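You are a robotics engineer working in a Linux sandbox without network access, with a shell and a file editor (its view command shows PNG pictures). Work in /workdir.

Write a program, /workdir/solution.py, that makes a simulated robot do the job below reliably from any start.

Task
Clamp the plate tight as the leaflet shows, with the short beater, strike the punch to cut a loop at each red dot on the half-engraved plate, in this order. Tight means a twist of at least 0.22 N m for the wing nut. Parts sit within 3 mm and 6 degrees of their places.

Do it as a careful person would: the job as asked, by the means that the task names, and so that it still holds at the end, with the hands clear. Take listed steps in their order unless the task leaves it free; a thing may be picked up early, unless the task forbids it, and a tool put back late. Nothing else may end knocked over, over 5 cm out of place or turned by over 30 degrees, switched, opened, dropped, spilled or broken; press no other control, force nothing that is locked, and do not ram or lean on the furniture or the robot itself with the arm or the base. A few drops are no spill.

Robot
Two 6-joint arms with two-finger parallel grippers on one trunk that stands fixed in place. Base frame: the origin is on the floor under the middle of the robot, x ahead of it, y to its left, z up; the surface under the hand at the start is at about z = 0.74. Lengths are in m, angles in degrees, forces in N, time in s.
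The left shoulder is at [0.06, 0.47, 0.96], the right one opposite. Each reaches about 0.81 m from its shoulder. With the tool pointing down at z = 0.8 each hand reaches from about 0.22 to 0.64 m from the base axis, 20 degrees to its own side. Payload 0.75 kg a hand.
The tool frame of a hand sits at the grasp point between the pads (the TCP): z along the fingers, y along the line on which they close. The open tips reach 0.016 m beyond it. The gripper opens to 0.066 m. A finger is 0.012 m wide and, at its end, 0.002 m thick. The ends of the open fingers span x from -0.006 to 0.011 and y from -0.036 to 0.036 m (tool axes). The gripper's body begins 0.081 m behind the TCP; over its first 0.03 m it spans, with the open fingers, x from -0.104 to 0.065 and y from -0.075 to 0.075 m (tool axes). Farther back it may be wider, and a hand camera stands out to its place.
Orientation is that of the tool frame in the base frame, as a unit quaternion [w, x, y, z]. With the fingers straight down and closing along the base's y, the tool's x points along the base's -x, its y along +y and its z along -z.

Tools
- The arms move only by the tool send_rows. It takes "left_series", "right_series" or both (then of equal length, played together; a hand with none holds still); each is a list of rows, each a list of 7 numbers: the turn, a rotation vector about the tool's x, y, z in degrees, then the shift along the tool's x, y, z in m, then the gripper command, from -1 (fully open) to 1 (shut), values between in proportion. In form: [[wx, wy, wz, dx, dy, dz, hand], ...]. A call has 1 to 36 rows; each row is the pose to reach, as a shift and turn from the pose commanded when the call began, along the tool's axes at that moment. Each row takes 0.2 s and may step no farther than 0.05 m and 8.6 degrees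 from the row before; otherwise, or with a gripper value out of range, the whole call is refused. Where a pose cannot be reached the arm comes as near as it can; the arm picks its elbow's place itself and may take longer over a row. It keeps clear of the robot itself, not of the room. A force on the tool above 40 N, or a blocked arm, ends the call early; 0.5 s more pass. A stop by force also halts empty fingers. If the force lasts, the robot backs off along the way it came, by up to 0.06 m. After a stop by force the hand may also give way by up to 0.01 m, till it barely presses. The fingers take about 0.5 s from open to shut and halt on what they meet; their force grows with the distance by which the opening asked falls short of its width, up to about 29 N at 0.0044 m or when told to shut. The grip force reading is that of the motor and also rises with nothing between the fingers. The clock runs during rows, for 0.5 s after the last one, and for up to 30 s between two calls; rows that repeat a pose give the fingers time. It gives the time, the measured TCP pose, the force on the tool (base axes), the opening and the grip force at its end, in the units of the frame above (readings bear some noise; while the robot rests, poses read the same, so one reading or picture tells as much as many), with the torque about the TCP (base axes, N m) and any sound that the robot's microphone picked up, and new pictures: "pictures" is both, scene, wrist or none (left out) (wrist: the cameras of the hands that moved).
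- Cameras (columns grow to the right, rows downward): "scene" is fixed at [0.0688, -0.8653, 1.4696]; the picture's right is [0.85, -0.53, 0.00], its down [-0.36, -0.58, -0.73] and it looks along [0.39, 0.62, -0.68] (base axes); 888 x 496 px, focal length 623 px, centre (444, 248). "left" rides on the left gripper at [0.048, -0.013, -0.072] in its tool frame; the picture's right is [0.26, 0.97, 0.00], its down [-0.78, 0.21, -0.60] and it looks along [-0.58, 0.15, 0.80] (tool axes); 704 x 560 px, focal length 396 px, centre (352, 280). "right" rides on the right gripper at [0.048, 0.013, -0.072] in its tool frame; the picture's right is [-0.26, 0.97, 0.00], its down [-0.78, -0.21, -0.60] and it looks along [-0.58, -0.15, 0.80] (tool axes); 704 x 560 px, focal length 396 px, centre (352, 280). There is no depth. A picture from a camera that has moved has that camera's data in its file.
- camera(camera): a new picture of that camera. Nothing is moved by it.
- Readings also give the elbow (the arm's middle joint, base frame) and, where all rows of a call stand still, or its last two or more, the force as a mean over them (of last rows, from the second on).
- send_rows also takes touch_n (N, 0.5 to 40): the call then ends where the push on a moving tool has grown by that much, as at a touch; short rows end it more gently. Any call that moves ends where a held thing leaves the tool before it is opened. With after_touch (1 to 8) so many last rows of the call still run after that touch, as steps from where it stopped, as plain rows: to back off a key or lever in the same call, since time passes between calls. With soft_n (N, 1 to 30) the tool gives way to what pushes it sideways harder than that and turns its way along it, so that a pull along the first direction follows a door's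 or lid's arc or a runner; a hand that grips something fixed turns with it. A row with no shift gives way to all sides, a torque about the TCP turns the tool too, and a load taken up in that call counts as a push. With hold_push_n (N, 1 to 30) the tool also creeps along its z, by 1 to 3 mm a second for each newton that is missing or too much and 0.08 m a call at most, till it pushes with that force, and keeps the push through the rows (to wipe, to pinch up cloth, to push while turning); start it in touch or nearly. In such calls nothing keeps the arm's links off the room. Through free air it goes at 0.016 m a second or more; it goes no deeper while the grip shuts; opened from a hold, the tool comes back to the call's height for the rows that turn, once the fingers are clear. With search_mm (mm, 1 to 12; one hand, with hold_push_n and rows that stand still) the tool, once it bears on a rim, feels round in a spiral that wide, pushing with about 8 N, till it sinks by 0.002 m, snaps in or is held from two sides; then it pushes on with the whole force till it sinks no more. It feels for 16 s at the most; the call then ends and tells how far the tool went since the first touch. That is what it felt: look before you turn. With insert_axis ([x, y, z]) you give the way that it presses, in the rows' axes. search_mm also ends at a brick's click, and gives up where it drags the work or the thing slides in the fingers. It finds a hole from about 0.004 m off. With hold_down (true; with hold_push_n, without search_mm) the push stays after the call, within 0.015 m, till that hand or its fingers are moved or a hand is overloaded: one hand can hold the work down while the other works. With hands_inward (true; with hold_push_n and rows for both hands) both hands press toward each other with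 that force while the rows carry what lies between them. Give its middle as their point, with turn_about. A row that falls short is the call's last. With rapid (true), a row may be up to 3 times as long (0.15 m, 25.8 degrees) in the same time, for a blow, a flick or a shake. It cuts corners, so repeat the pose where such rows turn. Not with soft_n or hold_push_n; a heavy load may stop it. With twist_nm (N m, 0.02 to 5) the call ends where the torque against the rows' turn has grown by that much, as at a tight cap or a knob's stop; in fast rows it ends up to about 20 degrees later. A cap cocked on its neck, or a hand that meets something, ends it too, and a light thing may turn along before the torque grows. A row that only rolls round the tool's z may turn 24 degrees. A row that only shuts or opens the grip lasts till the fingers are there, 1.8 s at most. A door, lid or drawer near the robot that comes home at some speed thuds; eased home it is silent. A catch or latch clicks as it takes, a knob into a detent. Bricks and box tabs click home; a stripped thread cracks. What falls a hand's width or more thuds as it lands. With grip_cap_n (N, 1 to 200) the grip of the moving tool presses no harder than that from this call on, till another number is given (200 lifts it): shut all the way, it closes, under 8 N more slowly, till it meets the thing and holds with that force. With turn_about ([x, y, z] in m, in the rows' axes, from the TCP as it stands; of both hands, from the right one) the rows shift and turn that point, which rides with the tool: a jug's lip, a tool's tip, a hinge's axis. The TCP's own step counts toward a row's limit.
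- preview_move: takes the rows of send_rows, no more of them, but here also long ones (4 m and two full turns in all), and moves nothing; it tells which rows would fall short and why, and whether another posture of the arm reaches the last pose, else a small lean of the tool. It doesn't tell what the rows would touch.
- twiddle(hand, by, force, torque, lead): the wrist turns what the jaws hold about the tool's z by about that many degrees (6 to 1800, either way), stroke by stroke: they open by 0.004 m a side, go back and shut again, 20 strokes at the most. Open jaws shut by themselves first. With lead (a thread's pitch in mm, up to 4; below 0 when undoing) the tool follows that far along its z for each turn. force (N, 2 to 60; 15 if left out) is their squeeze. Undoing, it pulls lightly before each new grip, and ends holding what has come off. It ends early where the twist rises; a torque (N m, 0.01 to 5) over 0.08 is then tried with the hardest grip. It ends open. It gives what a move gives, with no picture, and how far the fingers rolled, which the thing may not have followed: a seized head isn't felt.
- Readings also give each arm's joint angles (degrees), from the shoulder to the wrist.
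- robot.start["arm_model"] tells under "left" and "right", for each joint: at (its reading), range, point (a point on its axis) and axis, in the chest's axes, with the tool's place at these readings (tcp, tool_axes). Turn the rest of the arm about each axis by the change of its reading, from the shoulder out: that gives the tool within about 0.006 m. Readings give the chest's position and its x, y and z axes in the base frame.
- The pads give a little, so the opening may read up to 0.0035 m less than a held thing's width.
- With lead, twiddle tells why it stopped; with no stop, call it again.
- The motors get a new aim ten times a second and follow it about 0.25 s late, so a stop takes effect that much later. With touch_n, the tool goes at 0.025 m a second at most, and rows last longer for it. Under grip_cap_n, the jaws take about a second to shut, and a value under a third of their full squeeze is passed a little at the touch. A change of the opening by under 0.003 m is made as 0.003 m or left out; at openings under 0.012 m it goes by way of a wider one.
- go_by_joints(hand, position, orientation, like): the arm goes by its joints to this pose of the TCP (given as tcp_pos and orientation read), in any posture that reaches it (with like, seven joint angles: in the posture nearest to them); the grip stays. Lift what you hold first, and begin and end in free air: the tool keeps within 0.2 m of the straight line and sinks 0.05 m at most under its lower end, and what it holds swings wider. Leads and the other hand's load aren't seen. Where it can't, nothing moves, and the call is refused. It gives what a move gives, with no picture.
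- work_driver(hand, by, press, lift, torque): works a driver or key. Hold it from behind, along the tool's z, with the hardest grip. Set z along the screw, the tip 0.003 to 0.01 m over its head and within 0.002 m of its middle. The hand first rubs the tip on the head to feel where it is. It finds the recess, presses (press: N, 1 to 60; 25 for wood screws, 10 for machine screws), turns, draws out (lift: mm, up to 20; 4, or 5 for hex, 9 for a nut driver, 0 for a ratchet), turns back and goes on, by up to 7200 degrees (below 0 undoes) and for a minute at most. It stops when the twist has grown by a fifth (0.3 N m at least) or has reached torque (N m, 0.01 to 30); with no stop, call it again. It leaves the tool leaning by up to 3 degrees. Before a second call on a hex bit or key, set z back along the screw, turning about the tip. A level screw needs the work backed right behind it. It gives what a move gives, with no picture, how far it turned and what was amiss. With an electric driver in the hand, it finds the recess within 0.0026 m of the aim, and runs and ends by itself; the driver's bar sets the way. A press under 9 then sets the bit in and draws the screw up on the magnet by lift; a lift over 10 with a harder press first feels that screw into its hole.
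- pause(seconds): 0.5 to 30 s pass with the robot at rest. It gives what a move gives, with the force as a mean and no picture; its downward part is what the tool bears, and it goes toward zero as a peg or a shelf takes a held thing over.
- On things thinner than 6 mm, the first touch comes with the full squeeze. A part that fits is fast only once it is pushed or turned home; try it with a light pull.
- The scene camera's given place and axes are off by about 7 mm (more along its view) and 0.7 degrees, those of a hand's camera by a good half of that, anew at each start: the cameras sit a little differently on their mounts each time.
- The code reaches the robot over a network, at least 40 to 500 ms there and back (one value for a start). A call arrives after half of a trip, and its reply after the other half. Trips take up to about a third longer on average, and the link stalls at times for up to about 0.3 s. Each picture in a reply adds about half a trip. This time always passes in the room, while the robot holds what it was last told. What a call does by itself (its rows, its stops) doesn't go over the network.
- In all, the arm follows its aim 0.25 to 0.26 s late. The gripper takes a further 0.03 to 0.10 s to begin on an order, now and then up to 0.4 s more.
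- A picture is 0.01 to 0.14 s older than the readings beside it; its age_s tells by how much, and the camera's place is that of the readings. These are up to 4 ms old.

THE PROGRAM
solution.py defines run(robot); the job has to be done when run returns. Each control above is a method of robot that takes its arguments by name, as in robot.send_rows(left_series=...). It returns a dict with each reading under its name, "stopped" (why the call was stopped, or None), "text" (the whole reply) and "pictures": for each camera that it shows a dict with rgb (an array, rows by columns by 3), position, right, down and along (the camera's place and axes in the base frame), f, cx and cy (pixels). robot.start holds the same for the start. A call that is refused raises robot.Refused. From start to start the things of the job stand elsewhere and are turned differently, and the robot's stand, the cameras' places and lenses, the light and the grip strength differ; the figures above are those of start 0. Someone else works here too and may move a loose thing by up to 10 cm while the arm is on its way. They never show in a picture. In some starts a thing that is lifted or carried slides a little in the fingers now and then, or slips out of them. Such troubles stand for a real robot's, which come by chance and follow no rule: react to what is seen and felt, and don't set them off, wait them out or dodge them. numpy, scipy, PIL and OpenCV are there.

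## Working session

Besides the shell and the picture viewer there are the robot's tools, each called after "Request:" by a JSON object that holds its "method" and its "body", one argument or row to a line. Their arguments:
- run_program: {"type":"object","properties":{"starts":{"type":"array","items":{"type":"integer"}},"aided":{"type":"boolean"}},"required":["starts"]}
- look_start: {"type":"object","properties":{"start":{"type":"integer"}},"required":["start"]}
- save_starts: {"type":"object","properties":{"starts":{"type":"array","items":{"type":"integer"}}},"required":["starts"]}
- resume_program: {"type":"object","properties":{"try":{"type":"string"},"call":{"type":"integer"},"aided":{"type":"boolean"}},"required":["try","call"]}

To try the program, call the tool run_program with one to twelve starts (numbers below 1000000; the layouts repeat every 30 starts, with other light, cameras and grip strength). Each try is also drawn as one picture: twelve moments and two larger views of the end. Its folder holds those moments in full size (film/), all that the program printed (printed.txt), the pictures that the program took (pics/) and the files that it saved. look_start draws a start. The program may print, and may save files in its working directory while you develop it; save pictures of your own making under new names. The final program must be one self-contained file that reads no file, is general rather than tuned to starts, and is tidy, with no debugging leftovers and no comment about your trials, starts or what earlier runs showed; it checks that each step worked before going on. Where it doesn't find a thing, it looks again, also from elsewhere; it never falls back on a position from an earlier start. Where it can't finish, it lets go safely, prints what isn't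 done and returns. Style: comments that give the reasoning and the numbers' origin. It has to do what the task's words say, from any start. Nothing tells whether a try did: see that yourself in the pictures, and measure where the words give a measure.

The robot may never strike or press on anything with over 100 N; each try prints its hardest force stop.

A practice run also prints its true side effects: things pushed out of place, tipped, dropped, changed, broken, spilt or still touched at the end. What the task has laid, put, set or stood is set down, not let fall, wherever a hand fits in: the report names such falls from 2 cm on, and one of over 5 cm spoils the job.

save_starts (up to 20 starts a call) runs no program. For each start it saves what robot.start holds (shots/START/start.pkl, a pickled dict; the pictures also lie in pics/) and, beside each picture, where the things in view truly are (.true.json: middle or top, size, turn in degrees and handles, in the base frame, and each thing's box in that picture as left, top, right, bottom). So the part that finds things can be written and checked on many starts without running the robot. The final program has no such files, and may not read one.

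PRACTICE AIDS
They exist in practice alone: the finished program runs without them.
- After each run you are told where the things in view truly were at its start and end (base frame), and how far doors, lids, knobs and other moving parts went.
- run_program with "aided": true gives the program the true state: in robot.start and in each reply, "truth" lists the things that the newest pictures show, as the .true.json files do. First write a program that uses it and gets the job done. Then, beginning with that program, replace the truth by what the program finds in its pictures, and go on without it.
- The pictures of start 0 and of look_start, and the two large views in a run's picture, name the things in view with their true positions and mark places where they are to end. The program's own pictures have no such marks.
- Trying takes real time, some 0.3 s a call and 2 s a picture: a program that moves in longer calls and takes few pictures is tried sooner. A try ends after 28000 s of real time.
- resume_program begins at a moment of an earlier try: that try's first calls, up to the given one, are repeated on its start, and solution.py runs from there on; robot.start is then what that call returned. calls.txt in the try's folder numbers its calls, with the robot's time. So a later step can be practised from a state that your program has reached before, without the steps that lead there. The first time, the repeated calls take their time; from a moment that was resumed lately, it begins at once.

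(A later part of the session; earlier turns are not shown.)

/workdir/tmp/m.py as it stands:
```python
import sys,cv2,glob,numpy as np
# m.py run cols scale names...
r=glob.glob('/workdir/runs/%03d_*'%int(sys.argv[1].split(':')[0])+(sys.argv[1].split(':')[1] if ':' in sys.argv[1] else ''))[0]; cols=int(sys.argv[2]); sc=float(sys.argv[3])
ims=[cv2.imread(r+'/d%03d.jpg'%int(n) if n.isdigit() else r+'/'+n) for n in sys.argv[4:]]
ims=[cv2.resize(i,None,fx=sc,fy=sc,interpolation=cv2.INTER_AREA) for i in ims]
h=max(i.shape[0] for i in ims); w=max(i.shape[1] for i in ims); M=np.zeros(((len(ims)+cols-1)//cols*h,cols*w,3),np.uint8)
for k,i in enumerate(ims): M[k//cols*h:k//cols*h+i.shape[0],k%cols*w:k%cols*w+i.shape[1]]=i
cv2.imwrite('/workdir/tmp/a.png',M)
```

```bash
cd /workdir && cat src/30_vision.py && cat tmp/tipdata.py tmp/tip2.py tmp/loop1.py tmp/dev_p_blows.py && cat src/dev_util.py
```

```text
# ----------------------------------------------------------------------------------------------
# Fitting shapes to pictures
# ----------------------------------------------------------------------------------------------

def features(colours):
    """Lightness, redness and yellowness as log ratios, so that the light's strength drops out."""
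    c = np.log(colours + 10)
    return np.stack([c.mean(-1), c[..., 0] - c[..., 1], c[..., 1] - c[..., 2]], -1)


def sample(image, uv):
    """The image at pixel positions of any array shape."""
    flat = uv.reshape(-1, 2).astype(np.float32)
    rows = np.resize(flat, (len(flat) // 1000 + 1, 1000, 2))
    values = cv2.remap(image, rows[..., 0], rows[..., 1], cv2.INTER_LINEAR, borderMode=cv2.BORDER_REPLICATE)
    return values.reshape(rows.shape[0] * 1000, -1)[:len(flat)].reshape(uv.shape[:-1] + image.shape[2:])


class View:
    """A picture from a hand camera, with the arm's state when it was taken."""

    def __init__(self, arm, picture):
        self.arm, self.motors, self.opening = arm, arm.motors.copy(), arm.opening
        self.image = cv2.GaussianBlur(picture["rgb"].astype(np.float32), (0, 0), 0.6)
        light = features(self.image)[..., 0]
        self.grain = np.median(abs(light - cv2.GaussianBlur(light, (0, 0), 2))[light > np.median(light)])
        self.f = picture["f"]
        self.centre = np.array([picture["cx"], picture["cy"]]) - 0.5     # pixels count from their middles
        self.locate()

    def locate(self):
        """Takes the camera's place from the arm's latest calibration."""
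        self.tool = fk(self.arm.side, self.motors + self.arm.offsets)
        self.camera = self.tool @ self.arm.mount

    def project(self, points):
        v = (points - pos(self.camera)) @ self.camera[:3, :3]
        return v[..., :2] / np.maximum(v[..., 2:], 0.005) * self.f + self.centre

    def inside(self, uv, border=0.0):
        size = np.array(self.image.shape[1::-1])
        return ((uv > border) & (uv < size - 1 - border)).all(-1)

    def on_plane(self, uv, z):
        """Where the rays through these pixels meet the level plane at height z."""
        d = (np.asarray(uv, float) - self.centre) / self.f
        rays = np.concatenate([d, np.ones(d.shape[:-1] + (1,))], -1) @ self.camera[:3, :3].T
        return pos(self.camera) + rays * ((z - pos(self.camera)[2]) / np.minimum(rays[..., 2:], -1e-3))

    def fingers(self):
        return [(SLIM_FINGER, self.tool @ T) for T in both_fingers(self.opening)]

    def hidden(self, points, others=(), margin=1.5 * MM):
        """Which points lie behind the camera's own fingers or behind other (solid, pose) pairs."""
        hidden = np.zeros(len(points), bool)
        for solid, T in self.fingers() + list(others):
            back = inv(T)
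            hidden |= solid.hides(apply(back, pos(self.camera)[None])[0], apply(back, points), margin)
        return hidden

    def runs_across(self, uv, normals):
        """Whether the picture changes along the normals there, and not so much sideways."""
        spots = uv[:, None] + np.array([[-1], [0], [1]]) * normals[:, None]
        changes = [(features(sample(self.image, spots + way[:, None]))
                    - features(sample(self.image, spots - way[:, None]))) ** 2
                   for way in (1.5 * normals, 1.5 * normals[:, ::-1] * [1, -1])]
        return changes[0].sum((1, 2)) > 3 * changes[1].sum((1, 2))

    def find_edges(self, uv, normals, contrasts, reach):
        """Along each normal, the offset in pixels of the best edge within reach, and its strength."""
        t = np.arange(-reach - 2.5, reach + 2.51, 0.5)
        line = uv[:, None] + t[:, None] * normals[:, None]
        along = (normals[:, ::-1] * [1, -1])[:, None]
        profile = sum(sample(self.image, line + s * along) for s in (-1, 0, 1)) / 3
        F = features(profile)
        step = (F[:, 1:-9] + F[:, 3:-7] - F[:, 7:-3] - F[:, 9:-1]) / 2
        # Where no contrast is known any step counts, less the gentle slope of a shadow round it.
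        slope = (F[:, :-10] + F[:, 1:-9] - F[:, 3:-7] - F[:, 2:-8]
                 + F[:, 7:-3] + F[:, 8:-2] - F[:, 9:-1] - F[:, 10:]) / 2
        strength = np.where(contrasts.any(1)[:, None], (step * contrasts[:, None]).sum(-1),
                            np.linalg.norm((step - 0.5 * slope) * [1.5, 1.5, 1], axis=-1))
        t = t[5:-5]
        best = np.argmax(strength * (1 - 0.4 * (t / reach) ** 2), 1)
        k = np.arange(len(best))
        # The logarithm would pull an edge to its dark side, so the plain colours place it.
        window = profile[k[:, None], best[:, None] + np.arange(1, 10)]
        fall = np.einsum("nkc,nc->nk", window[:, :-1] - window[:, 1:], window[:, 0] - window[:, -1])
        fall = np.maximum(fall, 0) ** 2
        fine = fall @ (np.arange(8) - 3.5) * 0.5 / (fall.sum(1) + 1e-9)
        return t[best] + fine, strength[k, best]


def outline(view, shape, T, spacing=4.0):
    """Points on a shape's edges as a view sees it: in its own frame, with normals and contrasts."""
    eye = apply(inv(T), pos(view.camera)[None])[0]
    found = []
    for solid in shape.outlined:
        uv = view.project(apply(T, solid.corners))
        a = cv2.convexHull(uv.astype(np.float32), returnPoints=False)[:, 0]
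        b = np.roll(a, -1)
        length = np.linalg.norm(uv[b] - uv[a], axis=1)
        ends = np.cumsum(length)
        s = np.arange(0, ends[-1], max(spacing, ends[-1] / 150))
        k = np.searchsorted(ends, s, side="right")
        part = (1 - (ends[k] - s) / length[k])[:, None]
        points = solid.corners[a[k]] * (1 - part) + solid.corners[b[k]] * part
        normals = unit((uv[b] - uv[a])[k][:, ::-1] * [1, -1])
        normals *= np.sign(((uv[a[k]] - uv.mean(0)) * normals).sum(1))[:, None]
        keep = np.ones(len(points), bool)
        for other in shape.solids:
            if other is not solid:
                # Outlines of one material merge, so there the solid behind counts too.
                merge = other.contrast == solid.contrast
                keep &= ~other.hides(eye, eye + (points - eye) * (2 if merge else 0.99), 0.2 * MM)
        found.append((points[keep], normals[keep], solid.contrast))
    for rim in shape.rims:
        if (eye - rim.centre)[2] * rim.facing <= 0:
            continue
        pixels = 2 * np.pi * rim.radius * view.f / np.linalg.norm(eye - rim.centre)
        out = circle(1, 0, n=int(np.clip(pixels / spacing, 12, 200)))
        points = rim.centre + rim.radius * out
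        toward = (unit(eye - points) * out).sum(1)
        keep = {"near": toward > 0.03, "far": toward < -0.03, "all": toward > -2}[rim.half]
        for solid in shape.solids:
            if solid.depth(rim.centre) > MM or rim.radius > 0.1:
                keep &= ~solid.hides(eye, eye + (points - eye) * 0.98, 0.2 * MM)
        uv = view.project(apply(T, points))
        normals = unit((np.roll(uv, 1, 0) - np.roll(uv, -1, 0))[:, ::-1] * [1, -1])
        normals *= np.sign(((view.project(apply(T, points + 1e-4 * out)) - uv) * normals).sum(1))[:, None]
        found.append((points[keep], normals[keep], rim.contrast))
    return (np.concatenate([p for p, _, _ in found]), np.concatenate([n for _, n, _ in found]),
            np.concatenate([np.tile(c or (0, 0, 0), (len(p), 1)) for p, _, c in found]))


class Fit:
    """A fitted pose; `match` is the share of the `count` expected edge points that were found."""

    def __init__(self, pose, match, count, information):
        self.pose, self.match, self.count, self.information = pose, match, count, information


def freedom(shifts, turns, axes=np.eye(4)):
    """How far a fit may stray from its guess (mm, degrees, along some axes), as an information matrix."""
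    A = np.kron(np.eye(2), axes[:3, :3])
    return A @ np.diag(np.r_[np.array(shifts) * MM, np.radians(turns)] ** -2.0) @ A.T


def fit_shape(views, shape, guess, prior, reaches=(12, 8, 5, 3, 3), others=(), start=None):
    """Moves a shape from a guessed pose till its outline lies on the edges in the views."""
    T = (guess if start is None else start).copy()
    match, count, H = 0.0, 0, prior
    for reach in reaches:
        pairs, count = [], 0
        for view in views:
            points, normals, contrasts = outline(view, shape, T)
            uv = view.project(apply(T, points))
            seen = view.inside(uv, 4)
            seen[seen] = ~view.hidden(apply(T, points[seen]), others)
            if seen.sum() >= 4:
                offsets, strength = view.find_edges(uv[seen], normals[seen], contrasts[seen], reach)
                # Bare steel on the grey table gives the faintest edges; grain stays under this.
                edge = strength > np.where(contrasts[seen].any(1), 0.12, np.clip(14 * view.grain, 0.06, 0.12))
                target = uv[seen] + offsets[:, None] * normals[seen]
                edge &= contrasts[seen].any(1) | view.runs_across(target, normals[seen])
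                pairs.append((view, points[seen][edge], normals[seen][edge], target[edge]))
                count += seen.sum()
        if not pairs:
            return Fit(T, 0.0, 0, prior)
        for _ in range(4):
            residual, slopes = [], []
            for view, points, normals, target in pairs:
                P = apply(T, points)
                v = (P - pos(view.camera)) @ view.camera[:3, :3]
                g = np.c_[normals, -(normals * v[:, :2]).sum(1) / v[:, 2]] * (view.f / v[:, 2:])
                g = g @ view.camera[:3, :3].T
                residual.append(((view.project(P) - target) * normals).sum(1))
                slopes.append(np.c_[g, np.cross(P - pos(T), g)])
            residual, slopes = np.concatenate(residual), np.concatenate(slopes)
            # Neighbouring points share their errors, so they count with three times their scatter.
            scatter = max(0.5, reach / 5)
            weight = 1 / (1 + (residual / scatter) ** 2) / (3 * scatter) ** 2
            H = slopes.T * weight @ slopes + prior
            strayed = np.r_[pos(T) - pos(guess), untwist(T @ inv(guess))[3:]]
            step = -np.linalg.solve(H, slopes.T * weight @ residual + prior @ strayed)
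            T = about(pos(T), twist(step)) @ T
        match = (abs(residual) < shape.blur).sum() / count
    return Fit(T, match, count, H)


class Chart:
    """A level plane as a grid, onto which views are laid so that searches are in metres."""

    def __init__(self, low, high, z, cell):
        x, y = (np.arange(a, b, cell) for a, b in zip(low, high))
        self.points = np.stack(np.broadcast_arrays(x[:, None], y[None], z), -1)
        self.cell = cell

    def lay(self, view, others=()):
        """The view's features on the grid, and where the grid is in sight."""
        uv = view.project(self.points)
        clear = np.ones(view.image.shape[:2], np.float32)
        for k, (solid, T) in enumerate(view.fingers() + list(others)):
            corners = apply(T, solid.corners)
            if ((corners - pos(view.camera)) @ view.camera[:3, 2]).min() > 0 or k < 2:
                hull = cv2.convexHull(np.clip(view.project(corners), -3000, 3000).astype(np.int32))
                cv2.fillConvexPoly(clear, hull, 0)
                cv2.polylines(clear, [hull], True, 0, 13 if k < 2 else 5)
        return features(sample(view.image, uv)), (sample(clear, uv) > 0.99) & view.inside(uv, 2)

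    def band(self, values, seen, inner, outer):
        """Mean of the values seen between two radii (mm) round each cell, and the share seen."""
        n = int(outer * MM / self.cell) + 1
        r = np.hypot(*np.mgrid[-n:n + 1, -n:n + 1]) * self.cell / MM
        kernel = ((r >= inner) & (r <= outer)).astype(np.float32)
        total, share = (cv2.filter2D(a.astype(np.float32), -1, kernel / kernel.sum(),
                                     borderType=cv2.BORDER_CONSTANT) for a in (values * seen, seen))
        return total / np.maximum(share, 0.05), share

    def peak(self, score):
        return self.points[np.unravel_index(np.argmax(score), score.shape)]
from rv import *
import sol,re,pickle
sol.LOG=lambda s:None
out=[]
for d in sorted(glob.glob('/workdir/runs/0[5-9]*_start*')):
    if not os.path.exists(d+'/log.txt'): continue
    L=open(d+'/log.txt').read().split('\n')
    if not any('] blow' in l for l in L): continue
    run,st=re.findall(r'(\d+)_start(\d+)',d)[0]; r='%d:%s'%(int(run),st)
    if os.path.exists(d+'/state_last.pkl'): path=d+'/state_last.pkl'
    elif run in('072','073'): path='/workdir/runs/071_start%s/state_p2.pkl'%st
    elif run>='074': path='/workdir/runs/071_start%s/state_tight.pkl'%st
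    else: continue
    try: shop=load_state(None,path)
    except Exception as e: print(r,'skip',e); continue
    fs=sorted(glob.glob(d+'/pics/*_right.png'),key=lambda f:int(os.path.basename(f).split('_')[0]))[-70:]
    small=[cv2.resize(cv2.imread(f),(88,70),interpolation=cv2.INTER_AREA).astype(np.float32) for f in fs]
    k=-1; last=0
    for i,l in enumerate(L):
        if '] aside' in l: k+=1
        if '] watch' in l:
            n=int(l.split('#')[-1]); im=cv2.resize(cv2.imread(d+'/d%03d.jpg'%n),(88,70),interpolation=cv2.INTER_AREA)
            e=[np.median(abs(s-im))+.1*np.mean(abs(s-im)) for s in small]; j=int(np.argmin(e))
            nxt=L[i+1]; kind='after' if '] blow' in nxt else 'tip'
            later=[x for x in L[i+2:] if re.search(r'\] (tip|blow)',x)]
            pre=kind=='tip' and later and '] blow' in later[0]
            out.append(dict(r=r,path=path,file=fs[j][:-4],n=n,k=k,kind='pre' if pre else kind,line=nxt,blow=later[0] if pre else nxt if kind=='after' else None,watch=l))
    print(r,len(out))
pickle.dump(out,open('tips.pkl','wb'))
from rv import *
import sol,pickle
sol.LOG=lambda s:None
ims=[]; shops={}
for e in pickle.load(open('tips.pkl','rb')):
    if e['kind']!='pre': continue
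    shop=shops.setdefault(e['path'],None) or load_state(None,e['path']); shops[e['path']]=shop; plate=shop.named('plate')[0]
    v=pic_view(shop,e['file'],.046); k=int(e['blow'].split()[3])
    fit=fit_shape([v],PLATE,plate.pose,freedom([2,2,1],[.4]*3),(10,7,5,3,3),[])
    dot=apply(fit.pose,DOTS)[k]
    im=draw(v,[],crop=(dot,.011),size=230); ims.append(im)
    b=e['blow'].split(); ok=float(b[6])-float(b[5])>35
    cv2.putText(im,'%s k%d %s'%(e['r'],k,'cut' if ok else 'NO'),(2,225),0,.55,(255,0,0) if ok else (0,0,0),2)
cv2.imwrite('a.png',mont(ims,8))
from rv import *
import sol,pickle
sol.LOG=lambda s:None
ims=[]; shops={}
for e in pickle.load(open('tips.pkl','rb')):
    if e['kind']!='after' or e['r'] in('71:133','71:142','71:136'): continue
    shop=shops.setdefault(e['path'],None) or load_state(None,e['path']); shops[e['path']]=shop; plate=shop.named('plate')[0]
    v=pic_view(shop,e['file'],.046); k=int(e['blow'].split()[3])
    fit=fit_shape([v],PLATE,plate.pose,freedom([2,2,1],[.4]*3),(10,7,5,3,3),[])
    T=fit.pose@shift(DOTS[k])@turn(2,DOT_ANGLES[k])
    x,y=np.mgrid[-14:16:.15,-12:12:.15]*MM
    im=sample(v.rgb.astype(np.float32),v.project(apply(T,np.c_[x.ravel(),y.ravel(),0*x.ravel()]))).reshape(x.shape+(3,))
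    im=im.astype(np.uint8)[:,:,::-1].copy(); ims.append(im)
    cv2.putText(im,'%s k%d'%(e['r'],k),(2,195),0,.5,(255,255,0),1)
cv2.imwrite('a.png',mont(ims,11))

import traceback,os
def one(r,n):
    return next((t for t in r.get('truth',[]) if n in t['name']),None)
# dx dy swing mid beyond
TRIALS=[(0,0,.16,.08,.058),(0,0,.16,.08,.04),(0,0,.16,.08,.025),(0,0,.12,.06,.03),(0,0,.22,.09,.05),(0,0,.22,.11,.03),
        (-12,0,.16,.08,.058),(-20,0,.16,.08,.058),(18,0,.16,.08,.058),(0,-12,.16,.08,.058),(0,12,.16,.08,.058),(-14,-10,.16,.08,.058)]
def run(robot):
    try:
        robot=Counting(robot)
        shop=load_state(robot,'/workdir/runs/071_start136/state_tight.pkl')
        for a in shop.arms.values(): a.read(robot.start)
        c=Chasing(shop)
        c.take_punch(); c.punch.carry(shift(c.dots[0] + 0.03 * EZ) @ c.holding.end); c.mind_punch(); c.take_beater()
        c.bias=np.array([3,-2,-2.5])*MM
        spots=apply(c.plate.pose,np.array([[*polar(r,a),PLATE_FLOOR] for r,As in ((58,(150,165,180,195,210)),(40,(145,168,192,215)),(24,(140,180,220))) for a in As])*MM)
        c.mind_punch(*[shift(s)@c.holding.end for s in spots[[0,2,4,10]]])
        c.post=np.array([20.46,25.17,111.63,103.55,29.44,53.19])
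        for spot,(dx,dy,swing,mid,beyond) in zip(spots,TRIALS):
            hold,arm=c.punch,c.punch.arm
            goal=shift(spot+c.bias)@c.holding.end
            arm.descend(hold.line_up(goal, 10 * MM,1.5*MM), 3 * MM); arm.ease([arm.dipped(arm.aim, 3 * MM)], 0.003)
            c.mind_punch()
            hold,arm=c.beater,c.beater.arm
            if arm.hold.grip is None or spot is spots[0]: pass
            head = shift(pos(c.punch.pose @ shift(PUNCH_LENGTH * EZ)) - c.bias) @ c.striking.end @ FACE
            want=np.array([dx,dy,0])*MM; corr=want.copy()
            for it in range(2):
                touch = posture(arm.side, shift(corr)@head @ hold.grip, arm.q)
                if it==0: shop.travel(arm, arm.dipped(touch,-.1))
                arm.follow([arm.dipped(touch,-.06),arm.dipped(touch,-.02)],.02)
                r=robot.camera(camera='scene'); b,p=one(r,'beater'),one(r,'teal')
                d=np.array(b['centre'])-p['centre']+[.0018-.003,.001,-.185-.02]
                dbg('near',d*1e3,b['tilt'],b['yaw'],p['tilt'],(arm.q-arm.aim))
                if it==0: corr+=want-d
            arm.follow([arm.dipped(touch,-swing)],.03)
            depths=[-mid,beyond,beyond,beyond-.05,-.03,-.06]
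            with contextlib.suppress(Stopped): arm.drive(arm.dipped(touch,-swing), [arm.dipped(touch, x) for x in depths], 0.16, rapid=True)
            st=arm.reply['stopped']; arm.follow([arm.dipped(touch,-.12)],.03)
            c.punch.arm.rise(0.015, 0.006); c.mind_punch()
            v,_,_=c.watch(1); cv2.imwrite('t%d.png'%DBG['n'],v.rgb[:,:,::-1])
            dbg('trial',dx,dy,swing,mid,beyond,st,v.project(spot[None])[0].round())
    except Exception: LOG(traceback.format_exc()); raise


import pickle
np.set_printoptions(linewidth=200, suppress=True, precision=2)
def draw(view, things, scale=1, crop=None, size=None):
    """things: list of (shape, T). returns BGR image"""
    im = np.clip(view.image, 0, 255).astype(np.uint8)[:, :, ::-1].copy()
    o = np.zeros(2)
    if crop is not None:
        c = view.project(np.asarray(crop[0], float)[None])[0]; w = int(crop[1] * view.f / np.linalg.norm(crop[0] - pos(view.camera)))
        o = np.clip(np.round(c - w), -5000, 5000); M = np.float32([[1, 0, -o[0]], [0, 1, -o[1]]]); im = cv2.warpAffine(im, M, (2 * w, 2 * w))
        scale = (size or 400) / (2 * w)
    im = cv2.resize(im, None, fx=scale, fy=scale, interpolation=cv2.INTER_CUBIC if scale > 1 else cv2.INTER_AREA)
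    for shape, T in things:
        P, n, c = outline(view, shape, T, 4.0)
        if not len(P): continue
        W = apply(T, P); hid = view.hidden(W)
        for uv, h in zip(view.project(W), hid):
            x = ((uv - o + .5) * scale - .5) * 16
            if abs(x).max() < 1e6: cv2.circle(im, (int(x[0]), int(x[1])), 14, (0, 0, 255) if h else (0, 255, 0), -1, cv2.LINE_AA, 4)
    return im
def mont(ims, cols, scale=1.0):
    ims = [cv2.resize(i, None, fx=scale, fy=scale, interpolation=cv2.INTER_AREA) for i in ims]
    h = max(i.shape[0] for i in ims); w = max(i.shape[1] for i in ims); rows = (len(ims) + cols - 1) // cols
    M = np.zeros((rows * h, cols * w, 3), np.uint8)
    for k, i in enumerate(ims): M[k // cols * h:k // cols * h + i.shape[0], k % cols * w:k % cols * w + i.shape[1]] = i
    return M
class FakeArm:
    pass
def pack(v):
    return dict(side=v.arm.side, motors=v.motors, opening=v.opening, rgb=v.rgb, f=v.f, c=v.centre, offsets=v.arm.offsets.copy(), mount=v.arm.mount.copy())
def unpack(d, cal=None):
    a = FakeArm(); a.side, a.motors, a.opening = d['side'], d['motors'], d['opening']
    a.offsets, a.mount = (d['offsets'], d['mount']) if cal is None else cal[d['side']]
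    return View(a, dict(rgb=d['rgb'], f=d['f'], cx=d['c'][0] + .5, cy=d['c'][1] + .5))
_vinit = View.__init__
def _init(self, arm, picture):
    _vinit(self, arm, picture); self.rgb = picture['rgb']
View.__init__ = _init
NAMES={'round anvil':('anvil',ANVIL),'leather ring':('ring',RING),'half-engraved plate':('plate',PLATE),'heel post':('post',POST),'clamp strap':('strap',STRAP),'wing nut':('nut',NUT),'short beater':('beater',BEATER),'teal punch':('punch',PUNCH),'punch stand':('stand',STAND),'leaflet':('leaflet',LEAFLET)}
def truth_pose(t):
    n,sh=NAMES[t['name']]
    return n,sh,shift(t['centre'])@turn(2,t['yaw']+(90 if n in('plate','leaflet') else 0))@turn(0,t['tilt'] if n!='punch' else 0)@shift(-sh.middle)
DBG={'n':0,'calls':0}; SEEN=set()
class Counting:
    def __init__(s,r): s.r=r
    def __getattr__(s,n):
        a=getattr(s.r,n)
        if n in('send_rows','go_by_joints','camera','pause','twiddle','preview_move'):
            def f(**k):
                DBG['calls']+=1; r=a(**k); DBG['t']=r.get('time_s',0) if isinstance(r,dict) else 0
                for l in r.get('text','').split('\n'):
                    if 'sound' in l.lower() or 'hear' in l.lower(): LOG('SOUND '+l)
                    elif not l.startswith(('time_s','left','right','chest')) and l.strip() not in ('','done','Done.'):
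                        key=''.join(c for c in l if c.isalpha())
                        if key not in SEEN or 'short' in l or 'reach' in l: LOG('TEXT '+l)
                        SEEN.add(key)
                return r
            return f
        return a
def dbg(tag,*a):
    out=[tag]; view=None; th=None; things=[]
    for x in a:
        if isinstance(x,View): view=x
        elif isinstance(x,Thing): th=x; out.append(x.name)
        elif isinstance(x,tuple) and isinstance(x[-1],Fit): out.append('m%.2f/%d'%(x[1].match,x[1].count)); things.append((x[0],x[1].pose))
        elif isinstance(x,Fit):
            out.append('m%.2f/%d'%(x.match,x.count)); things.append((BLOCK if things or th is None else th.shape,x.pose))
            if len(things)==1 and th is not None and tag=='take': out.append(str(((pos(x.pose)-pos(th.pose))*1e3).round(1)))
        elif isinstance(x,float): out.append('%.4g'%x)
        else: out.append(str(x))
    if view is not None:
        DBG['n']+=1; out.append('#%d'%DBG['n']); cv2.imwrite('d%03d.jpg'%DBG['n'],draw(view,things),[1,88])
    LOG(' '.join(out))
def LOG(s):
    with open('log.txt','a') as f: f.write('[%d %.0fs] %s\n'%(DBG['calls'],DBG.get('t',0),s))
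def save_state(shop,name):
    rs=[(a,a.robot) for a in shop.arms.values()]
    for a,r in rs: a.robot=None
    import io
    pickle.dump((shop_state(shop),dict(DBG)),open('state_%s.pkl'%name,'wb'))
    for a,r in rs: a.robot=r
    LOG('STATE %s at call %d'%(name,DBG['calls']))
def shop_state(shop):
    arms={s:{k:v for k,v in a.__dict__.items() if k not in('view','reply','robot','hold')} for s,a in shop.arms.items()}
    for s,a in shop.arms.items(): arms[s]['held']=a.hold and (shop.things.index(a.hold.thing),a.hold.grip)
    c=shop.calibration
    return dict(arms=arms,views={s:pack(a.view) for s,a in shop.arms.items()},cal={k:v for k,v in c.__dict__.items() if k!='arms'},things=[(t.name,t.pose,t.placed) for t in shop.things])
SHAPES={n:s for n,s in NAMES.values()}
def load_state(robot,path):
    st,d=pickle.load(open(path,'rb')); DBG.update(d); shop=Shop.__new__(Shop); shop.arms={}
    for s,v in st['arms'].items():
        a=Arm.__new__(Arm); a.adrift=False; a.__dict__.update(v); a.robot=robot; a.hold=None; a.view=unpack(st['views'][s]); a.view.arm=a; shop.arms[s]=a
    shop.calibration=Calibration(shop.arms); shop.calibration.__dict__.update(st['cal']); shop.rng=np.random.default_rng(0); shop.things=[]; shop.in_the_way=[]; shop.waiting=None
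    for n,T,p in st['things']:
        t=Thing(n,SHAPES[n],T); t.placed=p; shop.things.append(t)
    for a in shop.arms.values():
        if getattr(a,'held',None): t=shop.things[a.held[0]]; a.hold=Hold(shop,a,t,KINDS[t.name],a.held[1])
    return shop
def dev_places(shop):
    places=leaflet_places()
    for p in places:
        for t in shop.things:
            if t.name==p.name and t.placed and np.linalg.norm(pos(shop.block@p.pose)-pos(t.pose))<.02: p.thing=t
    return places
def tru(shop,a,name,near=None):
    out=[]
    for t in a.reply.get('truth',[]):
        if NAMES.get(t['name'],[0])[0]==name and (near is None or np.linalg.norm(t['centre']-near)<.04):
            out.append('%s y%s t%s'%((apply(inv(shop.block),np.array([t['centre']]))[0]*1e3).round(1),t['yaw'],t['tilt']))
    return ' '.join(out)
```

```bash
cd /workdir/tmp && cat rv.py && time python3 tip2.py && cp a.png tips_pre.png && time python3 loop1.py && cp a.png loops.png
```

```text
from sol import *
import glob,json,sys,os
def run_dir(r): 
    r=str(r); return glob.glob('/workdir/runs/%03d_start'%int(r.split(':')[0])+(r.split(':')[1] if ':' in r else '*'))[0]
def state(r,name): return load_state(None,run_dir(r)+'/state_%s.pkl'%name)
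def pics(r): return sorted(f[:-5] for f in glob.glob(run_dir(r)+'/pics/*.json') if 'scene' not in f and 'true' not in f)
def pic_view(shop,f,opening=.066):
    j=json.load(open(f+'.json')); side=f.split('_')[-1]; a=shop.arms[side]
    C=shift(j['position']); C[:3,:3]=Rotation.from_matrix(np.array([j[k] for k in('right','down','along')]).T).as_matrix()
    a.motors=ik(side,C@inv(a.nominal_mount)); a.opening=opening; j['rgb']=cv2.imread(f+'.png')[:,:,::-1]
    return View(a,j)
real	0m10.660s
user	0m9.714s
sys	0m0.805s

real	0m6.136s
user	0m5.778s
sys	0m0.478s
```

View /workdir/tmp/tips_pre.png

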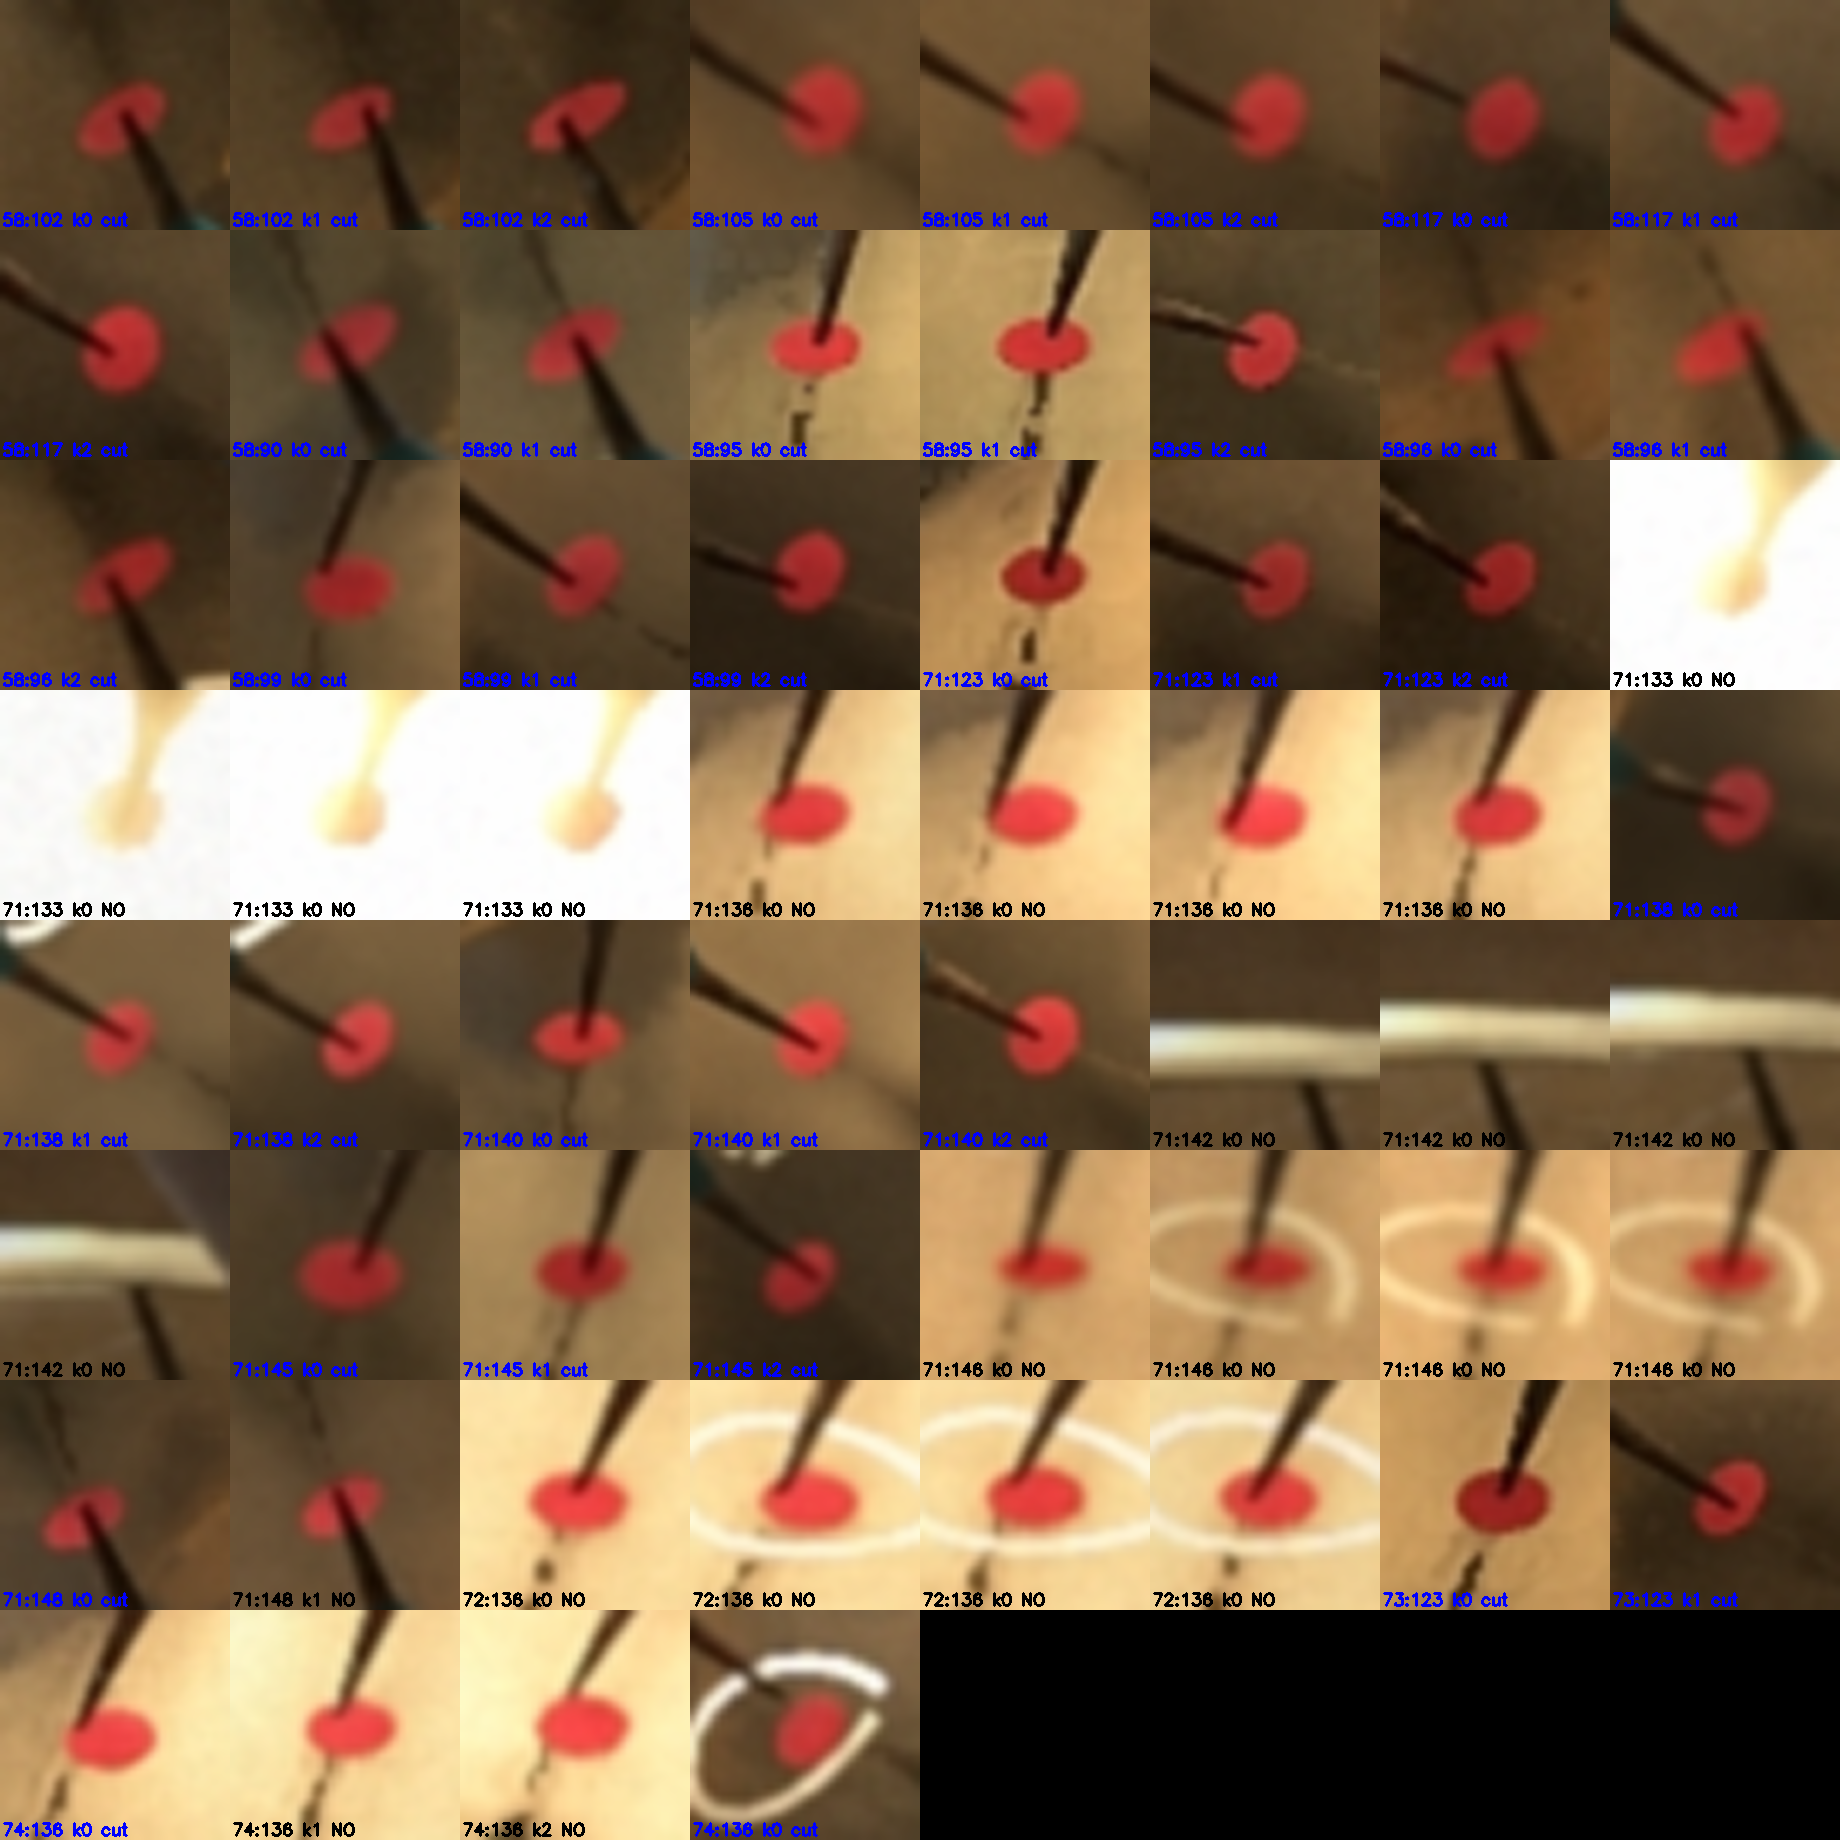

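View /workdir/tmp/loops.png

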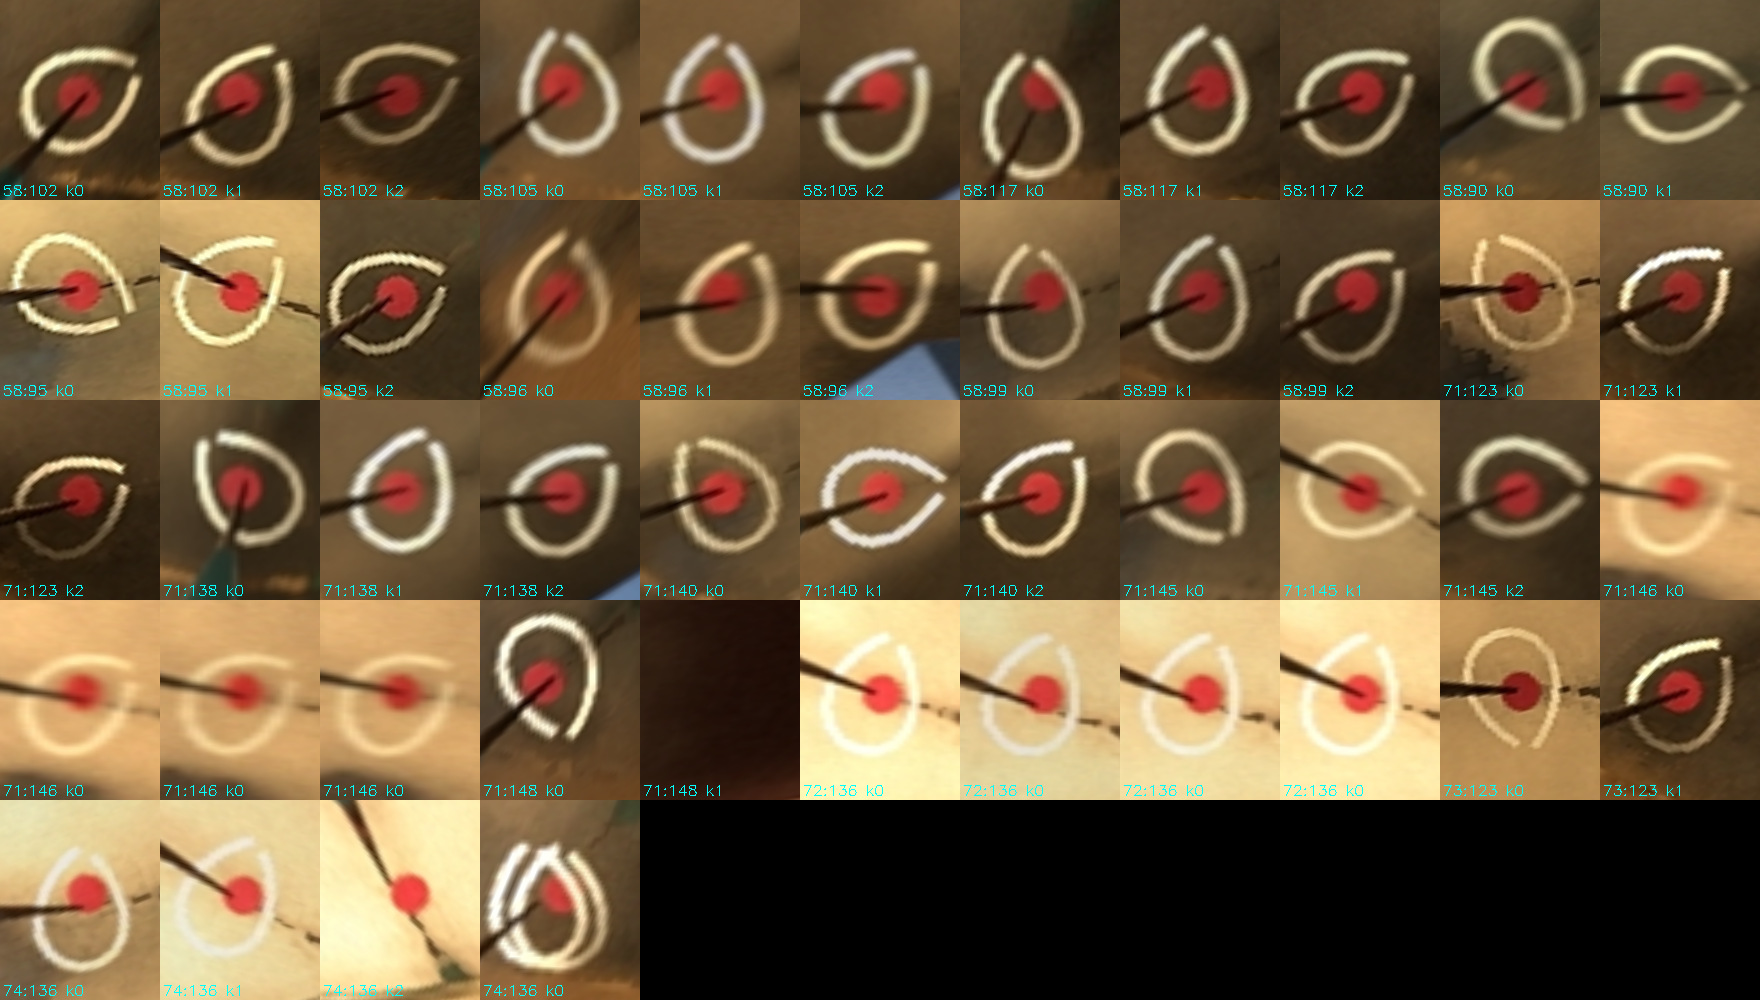

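```bash
cd /workdir && sed -n 1640,1760p runs/071_start148/log.txt | grep -v -E "line_up|descend|lower|anchor" | cut -c1-230 | head -70; tail -5 runs/071_start148/printed.txt
```

```text
giving up: the punch does not come to stand on its dot
not done: cut the loops and put the tools back
```

```bash
cd /workdir && n=$(grep -n "aside" runs/071_start148/log.txt | head -1 | cut -d: -f1); tail -n +$n runs/071_start148/log.txt | grep -v -E "line_up|descend|lower|anchor" | cut -c1-200 | head -50
```

```text
[1604 3058s] aside 0.177 [ 32.87  32.76  78.82  35.45  49.29 -68.24] 1.637
[1606 3065s] punch m0.85/67 [-1.48  0.24 -0.41  0.28  0.48  0.78] #182
[1613 3075s] watch m0.85/89 m0.57/110 [2.7  2.53 0.62] [-4.03  0.85 -3.76  0.03 -0.9  -0.84] #183
[1613 3075s] tip m0.84/37 0 [-3.41 -3.38 -0.  ] 1.472 [ 0.97 -0.36 -2.08] [-2.1  4.6  5.9] [0. 0. 0.] [-50.5  24.6  80.7] y-116.0 t3 #184
[1622 3088s] watch m0.83/90 m0.46/112 [2.53 2.73 0.68] [-4.11  0.92 -3.85  0.03 -0.85 -0.81] #185
[1622 3088s] tip m0.77/35 0 [0.61 1.44 0.  ] 0.487 [ 0.86  1.02 -0.1 ] [-0.6  1.9  7.1] [ 4.38  3.02 -2.08] [-45.5  28.6  80.7] y-116.0 t2 #186
[1629 3098s] watch m0.82/90 m0.42/111 [2.79 2.74 0.58] [-3.37  0.82 -3.65  0.01 -0.77 -0.8 ] #187
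[1629 3098s] tip m0.75/36 0 [0.42 1.71 0.  ] 1.182 [ 0.51  1.39 -0.02] [ 0.  -0.1  6.3] [ 4.64  2.6  -2.19] [-46.5  29.6  80.7] y-117.0 t3 #188
[1639 3112s] watch m0.83/90 m0.43/112 [2.71 2.65 0.56] [-3.42  0.84 -3.65  0.02 -0.75 -0.81] #189
[1639 3112s] tip m0.74/35 0 [ 0.69 -0.58  0.  ] 0.6455 [ 1.46 -1.01  0.14] [-1.4  2.8  6.4] [ 4.73  2.29 -2.21] [-45.5  26.6  80.7] y-112.0 t2 #190
[1644 3127s] watch m0.66/89 m0.49/108 [2.78 2.85 0.56] [-7.55 -0.38 -3.73 -0.11 -3.56  0.61] #191
[1644 3127s] blow 0 0.058 0 118.8 [-45.5  26.6  80.7] y-112.0 t1 [ 1.5  1.7 25.7] y-94.0 t0
[1645 3130s] aside -0.006277 [ 30.31  29.22  84.1   37.54  50.91 -74.8 ] 2.091
[1647 3135s] punch m0.79/68 [-2.12  1.52 -0.46  1.15  0.87  0.8 ] #192
[1656 3148s] watch m0.73/91 m0.76/84 [2.48 2.36 0.56] [-8.44 -0.32 -4.22 -0.06 -3.83  0.64] #193
[1656 3148s] tip m0.84/32 0 [ 0.59 -0.47 -0.  ] 1.156 [ 1.32  0.13 -0.59] [-1.8  5.1  6.4] [ 5.5   1.86 -2.06] [-51.5   3.6  80.7] y-111.0 t2 #194
[1661 3162s] watch m0.39/96 m0.31/88 [2.64 1.7  0.21] [-8.44 -0.32 -4.22 -0.06 -3.83  0.64] #195
[1661 3162s] blow 1 0.058 6.556 1.333 [-50.5   3.6  80.7] y-110.0 t1 [ 1.5  1.7 25.7] y-94.0 t0
[1663 3166s] punch m0.79/67 [-2.77  1.59 -1.13  0.89  0.93  0.92] #196
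[1670 3176s] watch m0.16/97 m0.33/89 [2.71 1.62 0.16] [-8.44 -0.32 -4.22 -0.06 -3.83  0.64] #197
[1670 3176s] tip m0.39/31 -18 [-14.74   7.97   0.  ] 16.62 [ 0.34 -0.12 -0.5 ] [ 0.3 -0.2  3.3] [ 6.23  2.46 -2.65] [-52.5   4.6  80.7] y-111.0 t2 #198
[1681 3192s] watch m0.26/100 m0.26/87 [ 2.82  1.23 -0.01] [-8.44 -0.32 -4.22 -0.06 -3.83  0.64] #199
[1681 3192s] tip m0.48/31 -18 [-14.06   7.97   0.  ] 17.51 [ 1.03 -0.1  -0.75] [-0.5  2.9  6.6] [ 6.23  2.46 -2.65] [-50.5   3.6  80.7] y-110.0 t0 #200
[1690 3206s] watch m0.24/89 m0.20/93 [ 2.64  0.67 -0.18] [-8.44 -0.32 -4.22 -0.06 -3.83  0.64] #201
[1690 3206s] tip m0.38/32 -18 [-14.48   9.01   0.  ] 16.97 [ 0.56  1.2  -0.64] [-0.5  1.1  5.5] [ 6.23  2.46 -2.65] [-51.5   5.6  80.7] y-110.0 t1 #202
[1699 3220s] watch m0.16/81 m0.26/96 [ 2.13  0.07 -0.33] [-8.44 -0.32 -4.22 -0.06 -3.83  0.64] #203
[1699 3220s] tip m0.34/32 -18 [-14.27   8.87  -0.  ] 16.05 [ 0.39  1.47 -0.65] [-2.1  6.5  8. ] [ 6.23  2.46 -2.65] [-53.5   5.6  80.7] y-110.0 t2 #204
[1707 3232s] watch m0.23/88 m0.20/94 [ 2.02  0.06 -0.32] [-8.44 -0.32 -4.22 -0.06 -3.83  0.64] #205
[1707 3232s] tip m0.34/32 -18 [-14.66   7.23   0.  ] 17.46 [ 0.6   0.15 -0.66] [-2.4  5.4  5.3] [ 6.23  2.46 -2.65] [-51.5   4.6  80.7] y-109.0 t1 #206
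[1717 3247s] watch m0.28/53 m0.19/100 [ 2.49  0.4  -0.25] [-8.44 -0.32 -4.22 -0.06 -3.83  0.64] #207
[1717 3247s] tip m0.35/31 -18 [-15.02   8.19   0.  ] 16.48 [ 1.02  0.66 -0.58] [-1.8  2.3  6.7] [ 6.23  2.46 -2.65] [-51.5   5.6  80.7] y-109.0 t0 #208
[1726 3260s] watch m0.18/84 m0.21/96 [ 2.2  -0.14 -0.42] [-8.44 -0.32 -4.22 -0.06 -3.83  0.64] #209
[1726 3260s] tip m0.32/31 -18 [-15.32   6.49   0.  ] 16.87 [ 1.48 -0.99 -0.88] [-0.9  2.9  5.2] [ 6.23  2.46 -2.65] [-51.5   3.6  80.7] y-109.0 t1 #210
[1735 3274s] watch m0.16/92 m0.23/102 [ 2.06  0.31 -0.23] [-8.44 -0.32 -4.22 -0.06 -3.83  0.64] #211
[1735 3274s] tip m0.40/30 -18 [-16.18   9.83   0.  ] 16.39 [ 0.77  1.02 -0.83] [-2.1  4.8  4.9] [ 6.23  2.46 -2.65] [-52.5   5.6  80.7] y-109.0 t0 #212
[1745 3289s] watch m0.30/88 m0.19/103 [ 2.13  0.81 -0.06] [-8.44 -0.32 -4.22 -0.06 -3.83  0.64] #213
[1745 3289s] tip m0.47/30 -18 [-15.86   7.94   0.  ] 16.86 [ 1.29  0.46 -1.  ] [-2.5  5.9  7.5] [ 6.23  2.46 -2.65] [-51.5   4.6  80.7] y-108.0 t1 #214
[1754 3302s] watch m0.23/87 m0.20/107 [ 2.3   0.42 -0.23] [-8.44 -0.32 -4.22 -0.06 -3.83  0.64] #215
[1754 3302s] tip m0.45/31 -18 [-16.33   9.17  -0.  ] 16.93 [-0.17  2.34 -1.12] [0.1 0.4 7.9] [ 6.23  2.46 -2.65] [-52.5   6.6  80.7] y-109.0 t2 #216
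[1755 3305s] GIVE UP the punch does not come to stand on its dot
[1755 3305s] STATE last at call 1755
[1757 3310s] held beater m0.84/77 #217
[1763 3319s] down -2.189
[1769 3333s] stand stand m0.50/103 [-4.35  0.08 -0.34] #218
[1771 3338s] punch over stand punch m0.87/67 #219
[1776 3348s] in stand [0.18 1.39 0.38] [-7.4  3.2  4.5]
[1782 3356s] punch back punch m0.68/137 #220
```

```bash
cd /workdir && python3 tmp/m.py 71:148 3 0.6 193 195 197 205 211 217
```

```text
(no output)
```

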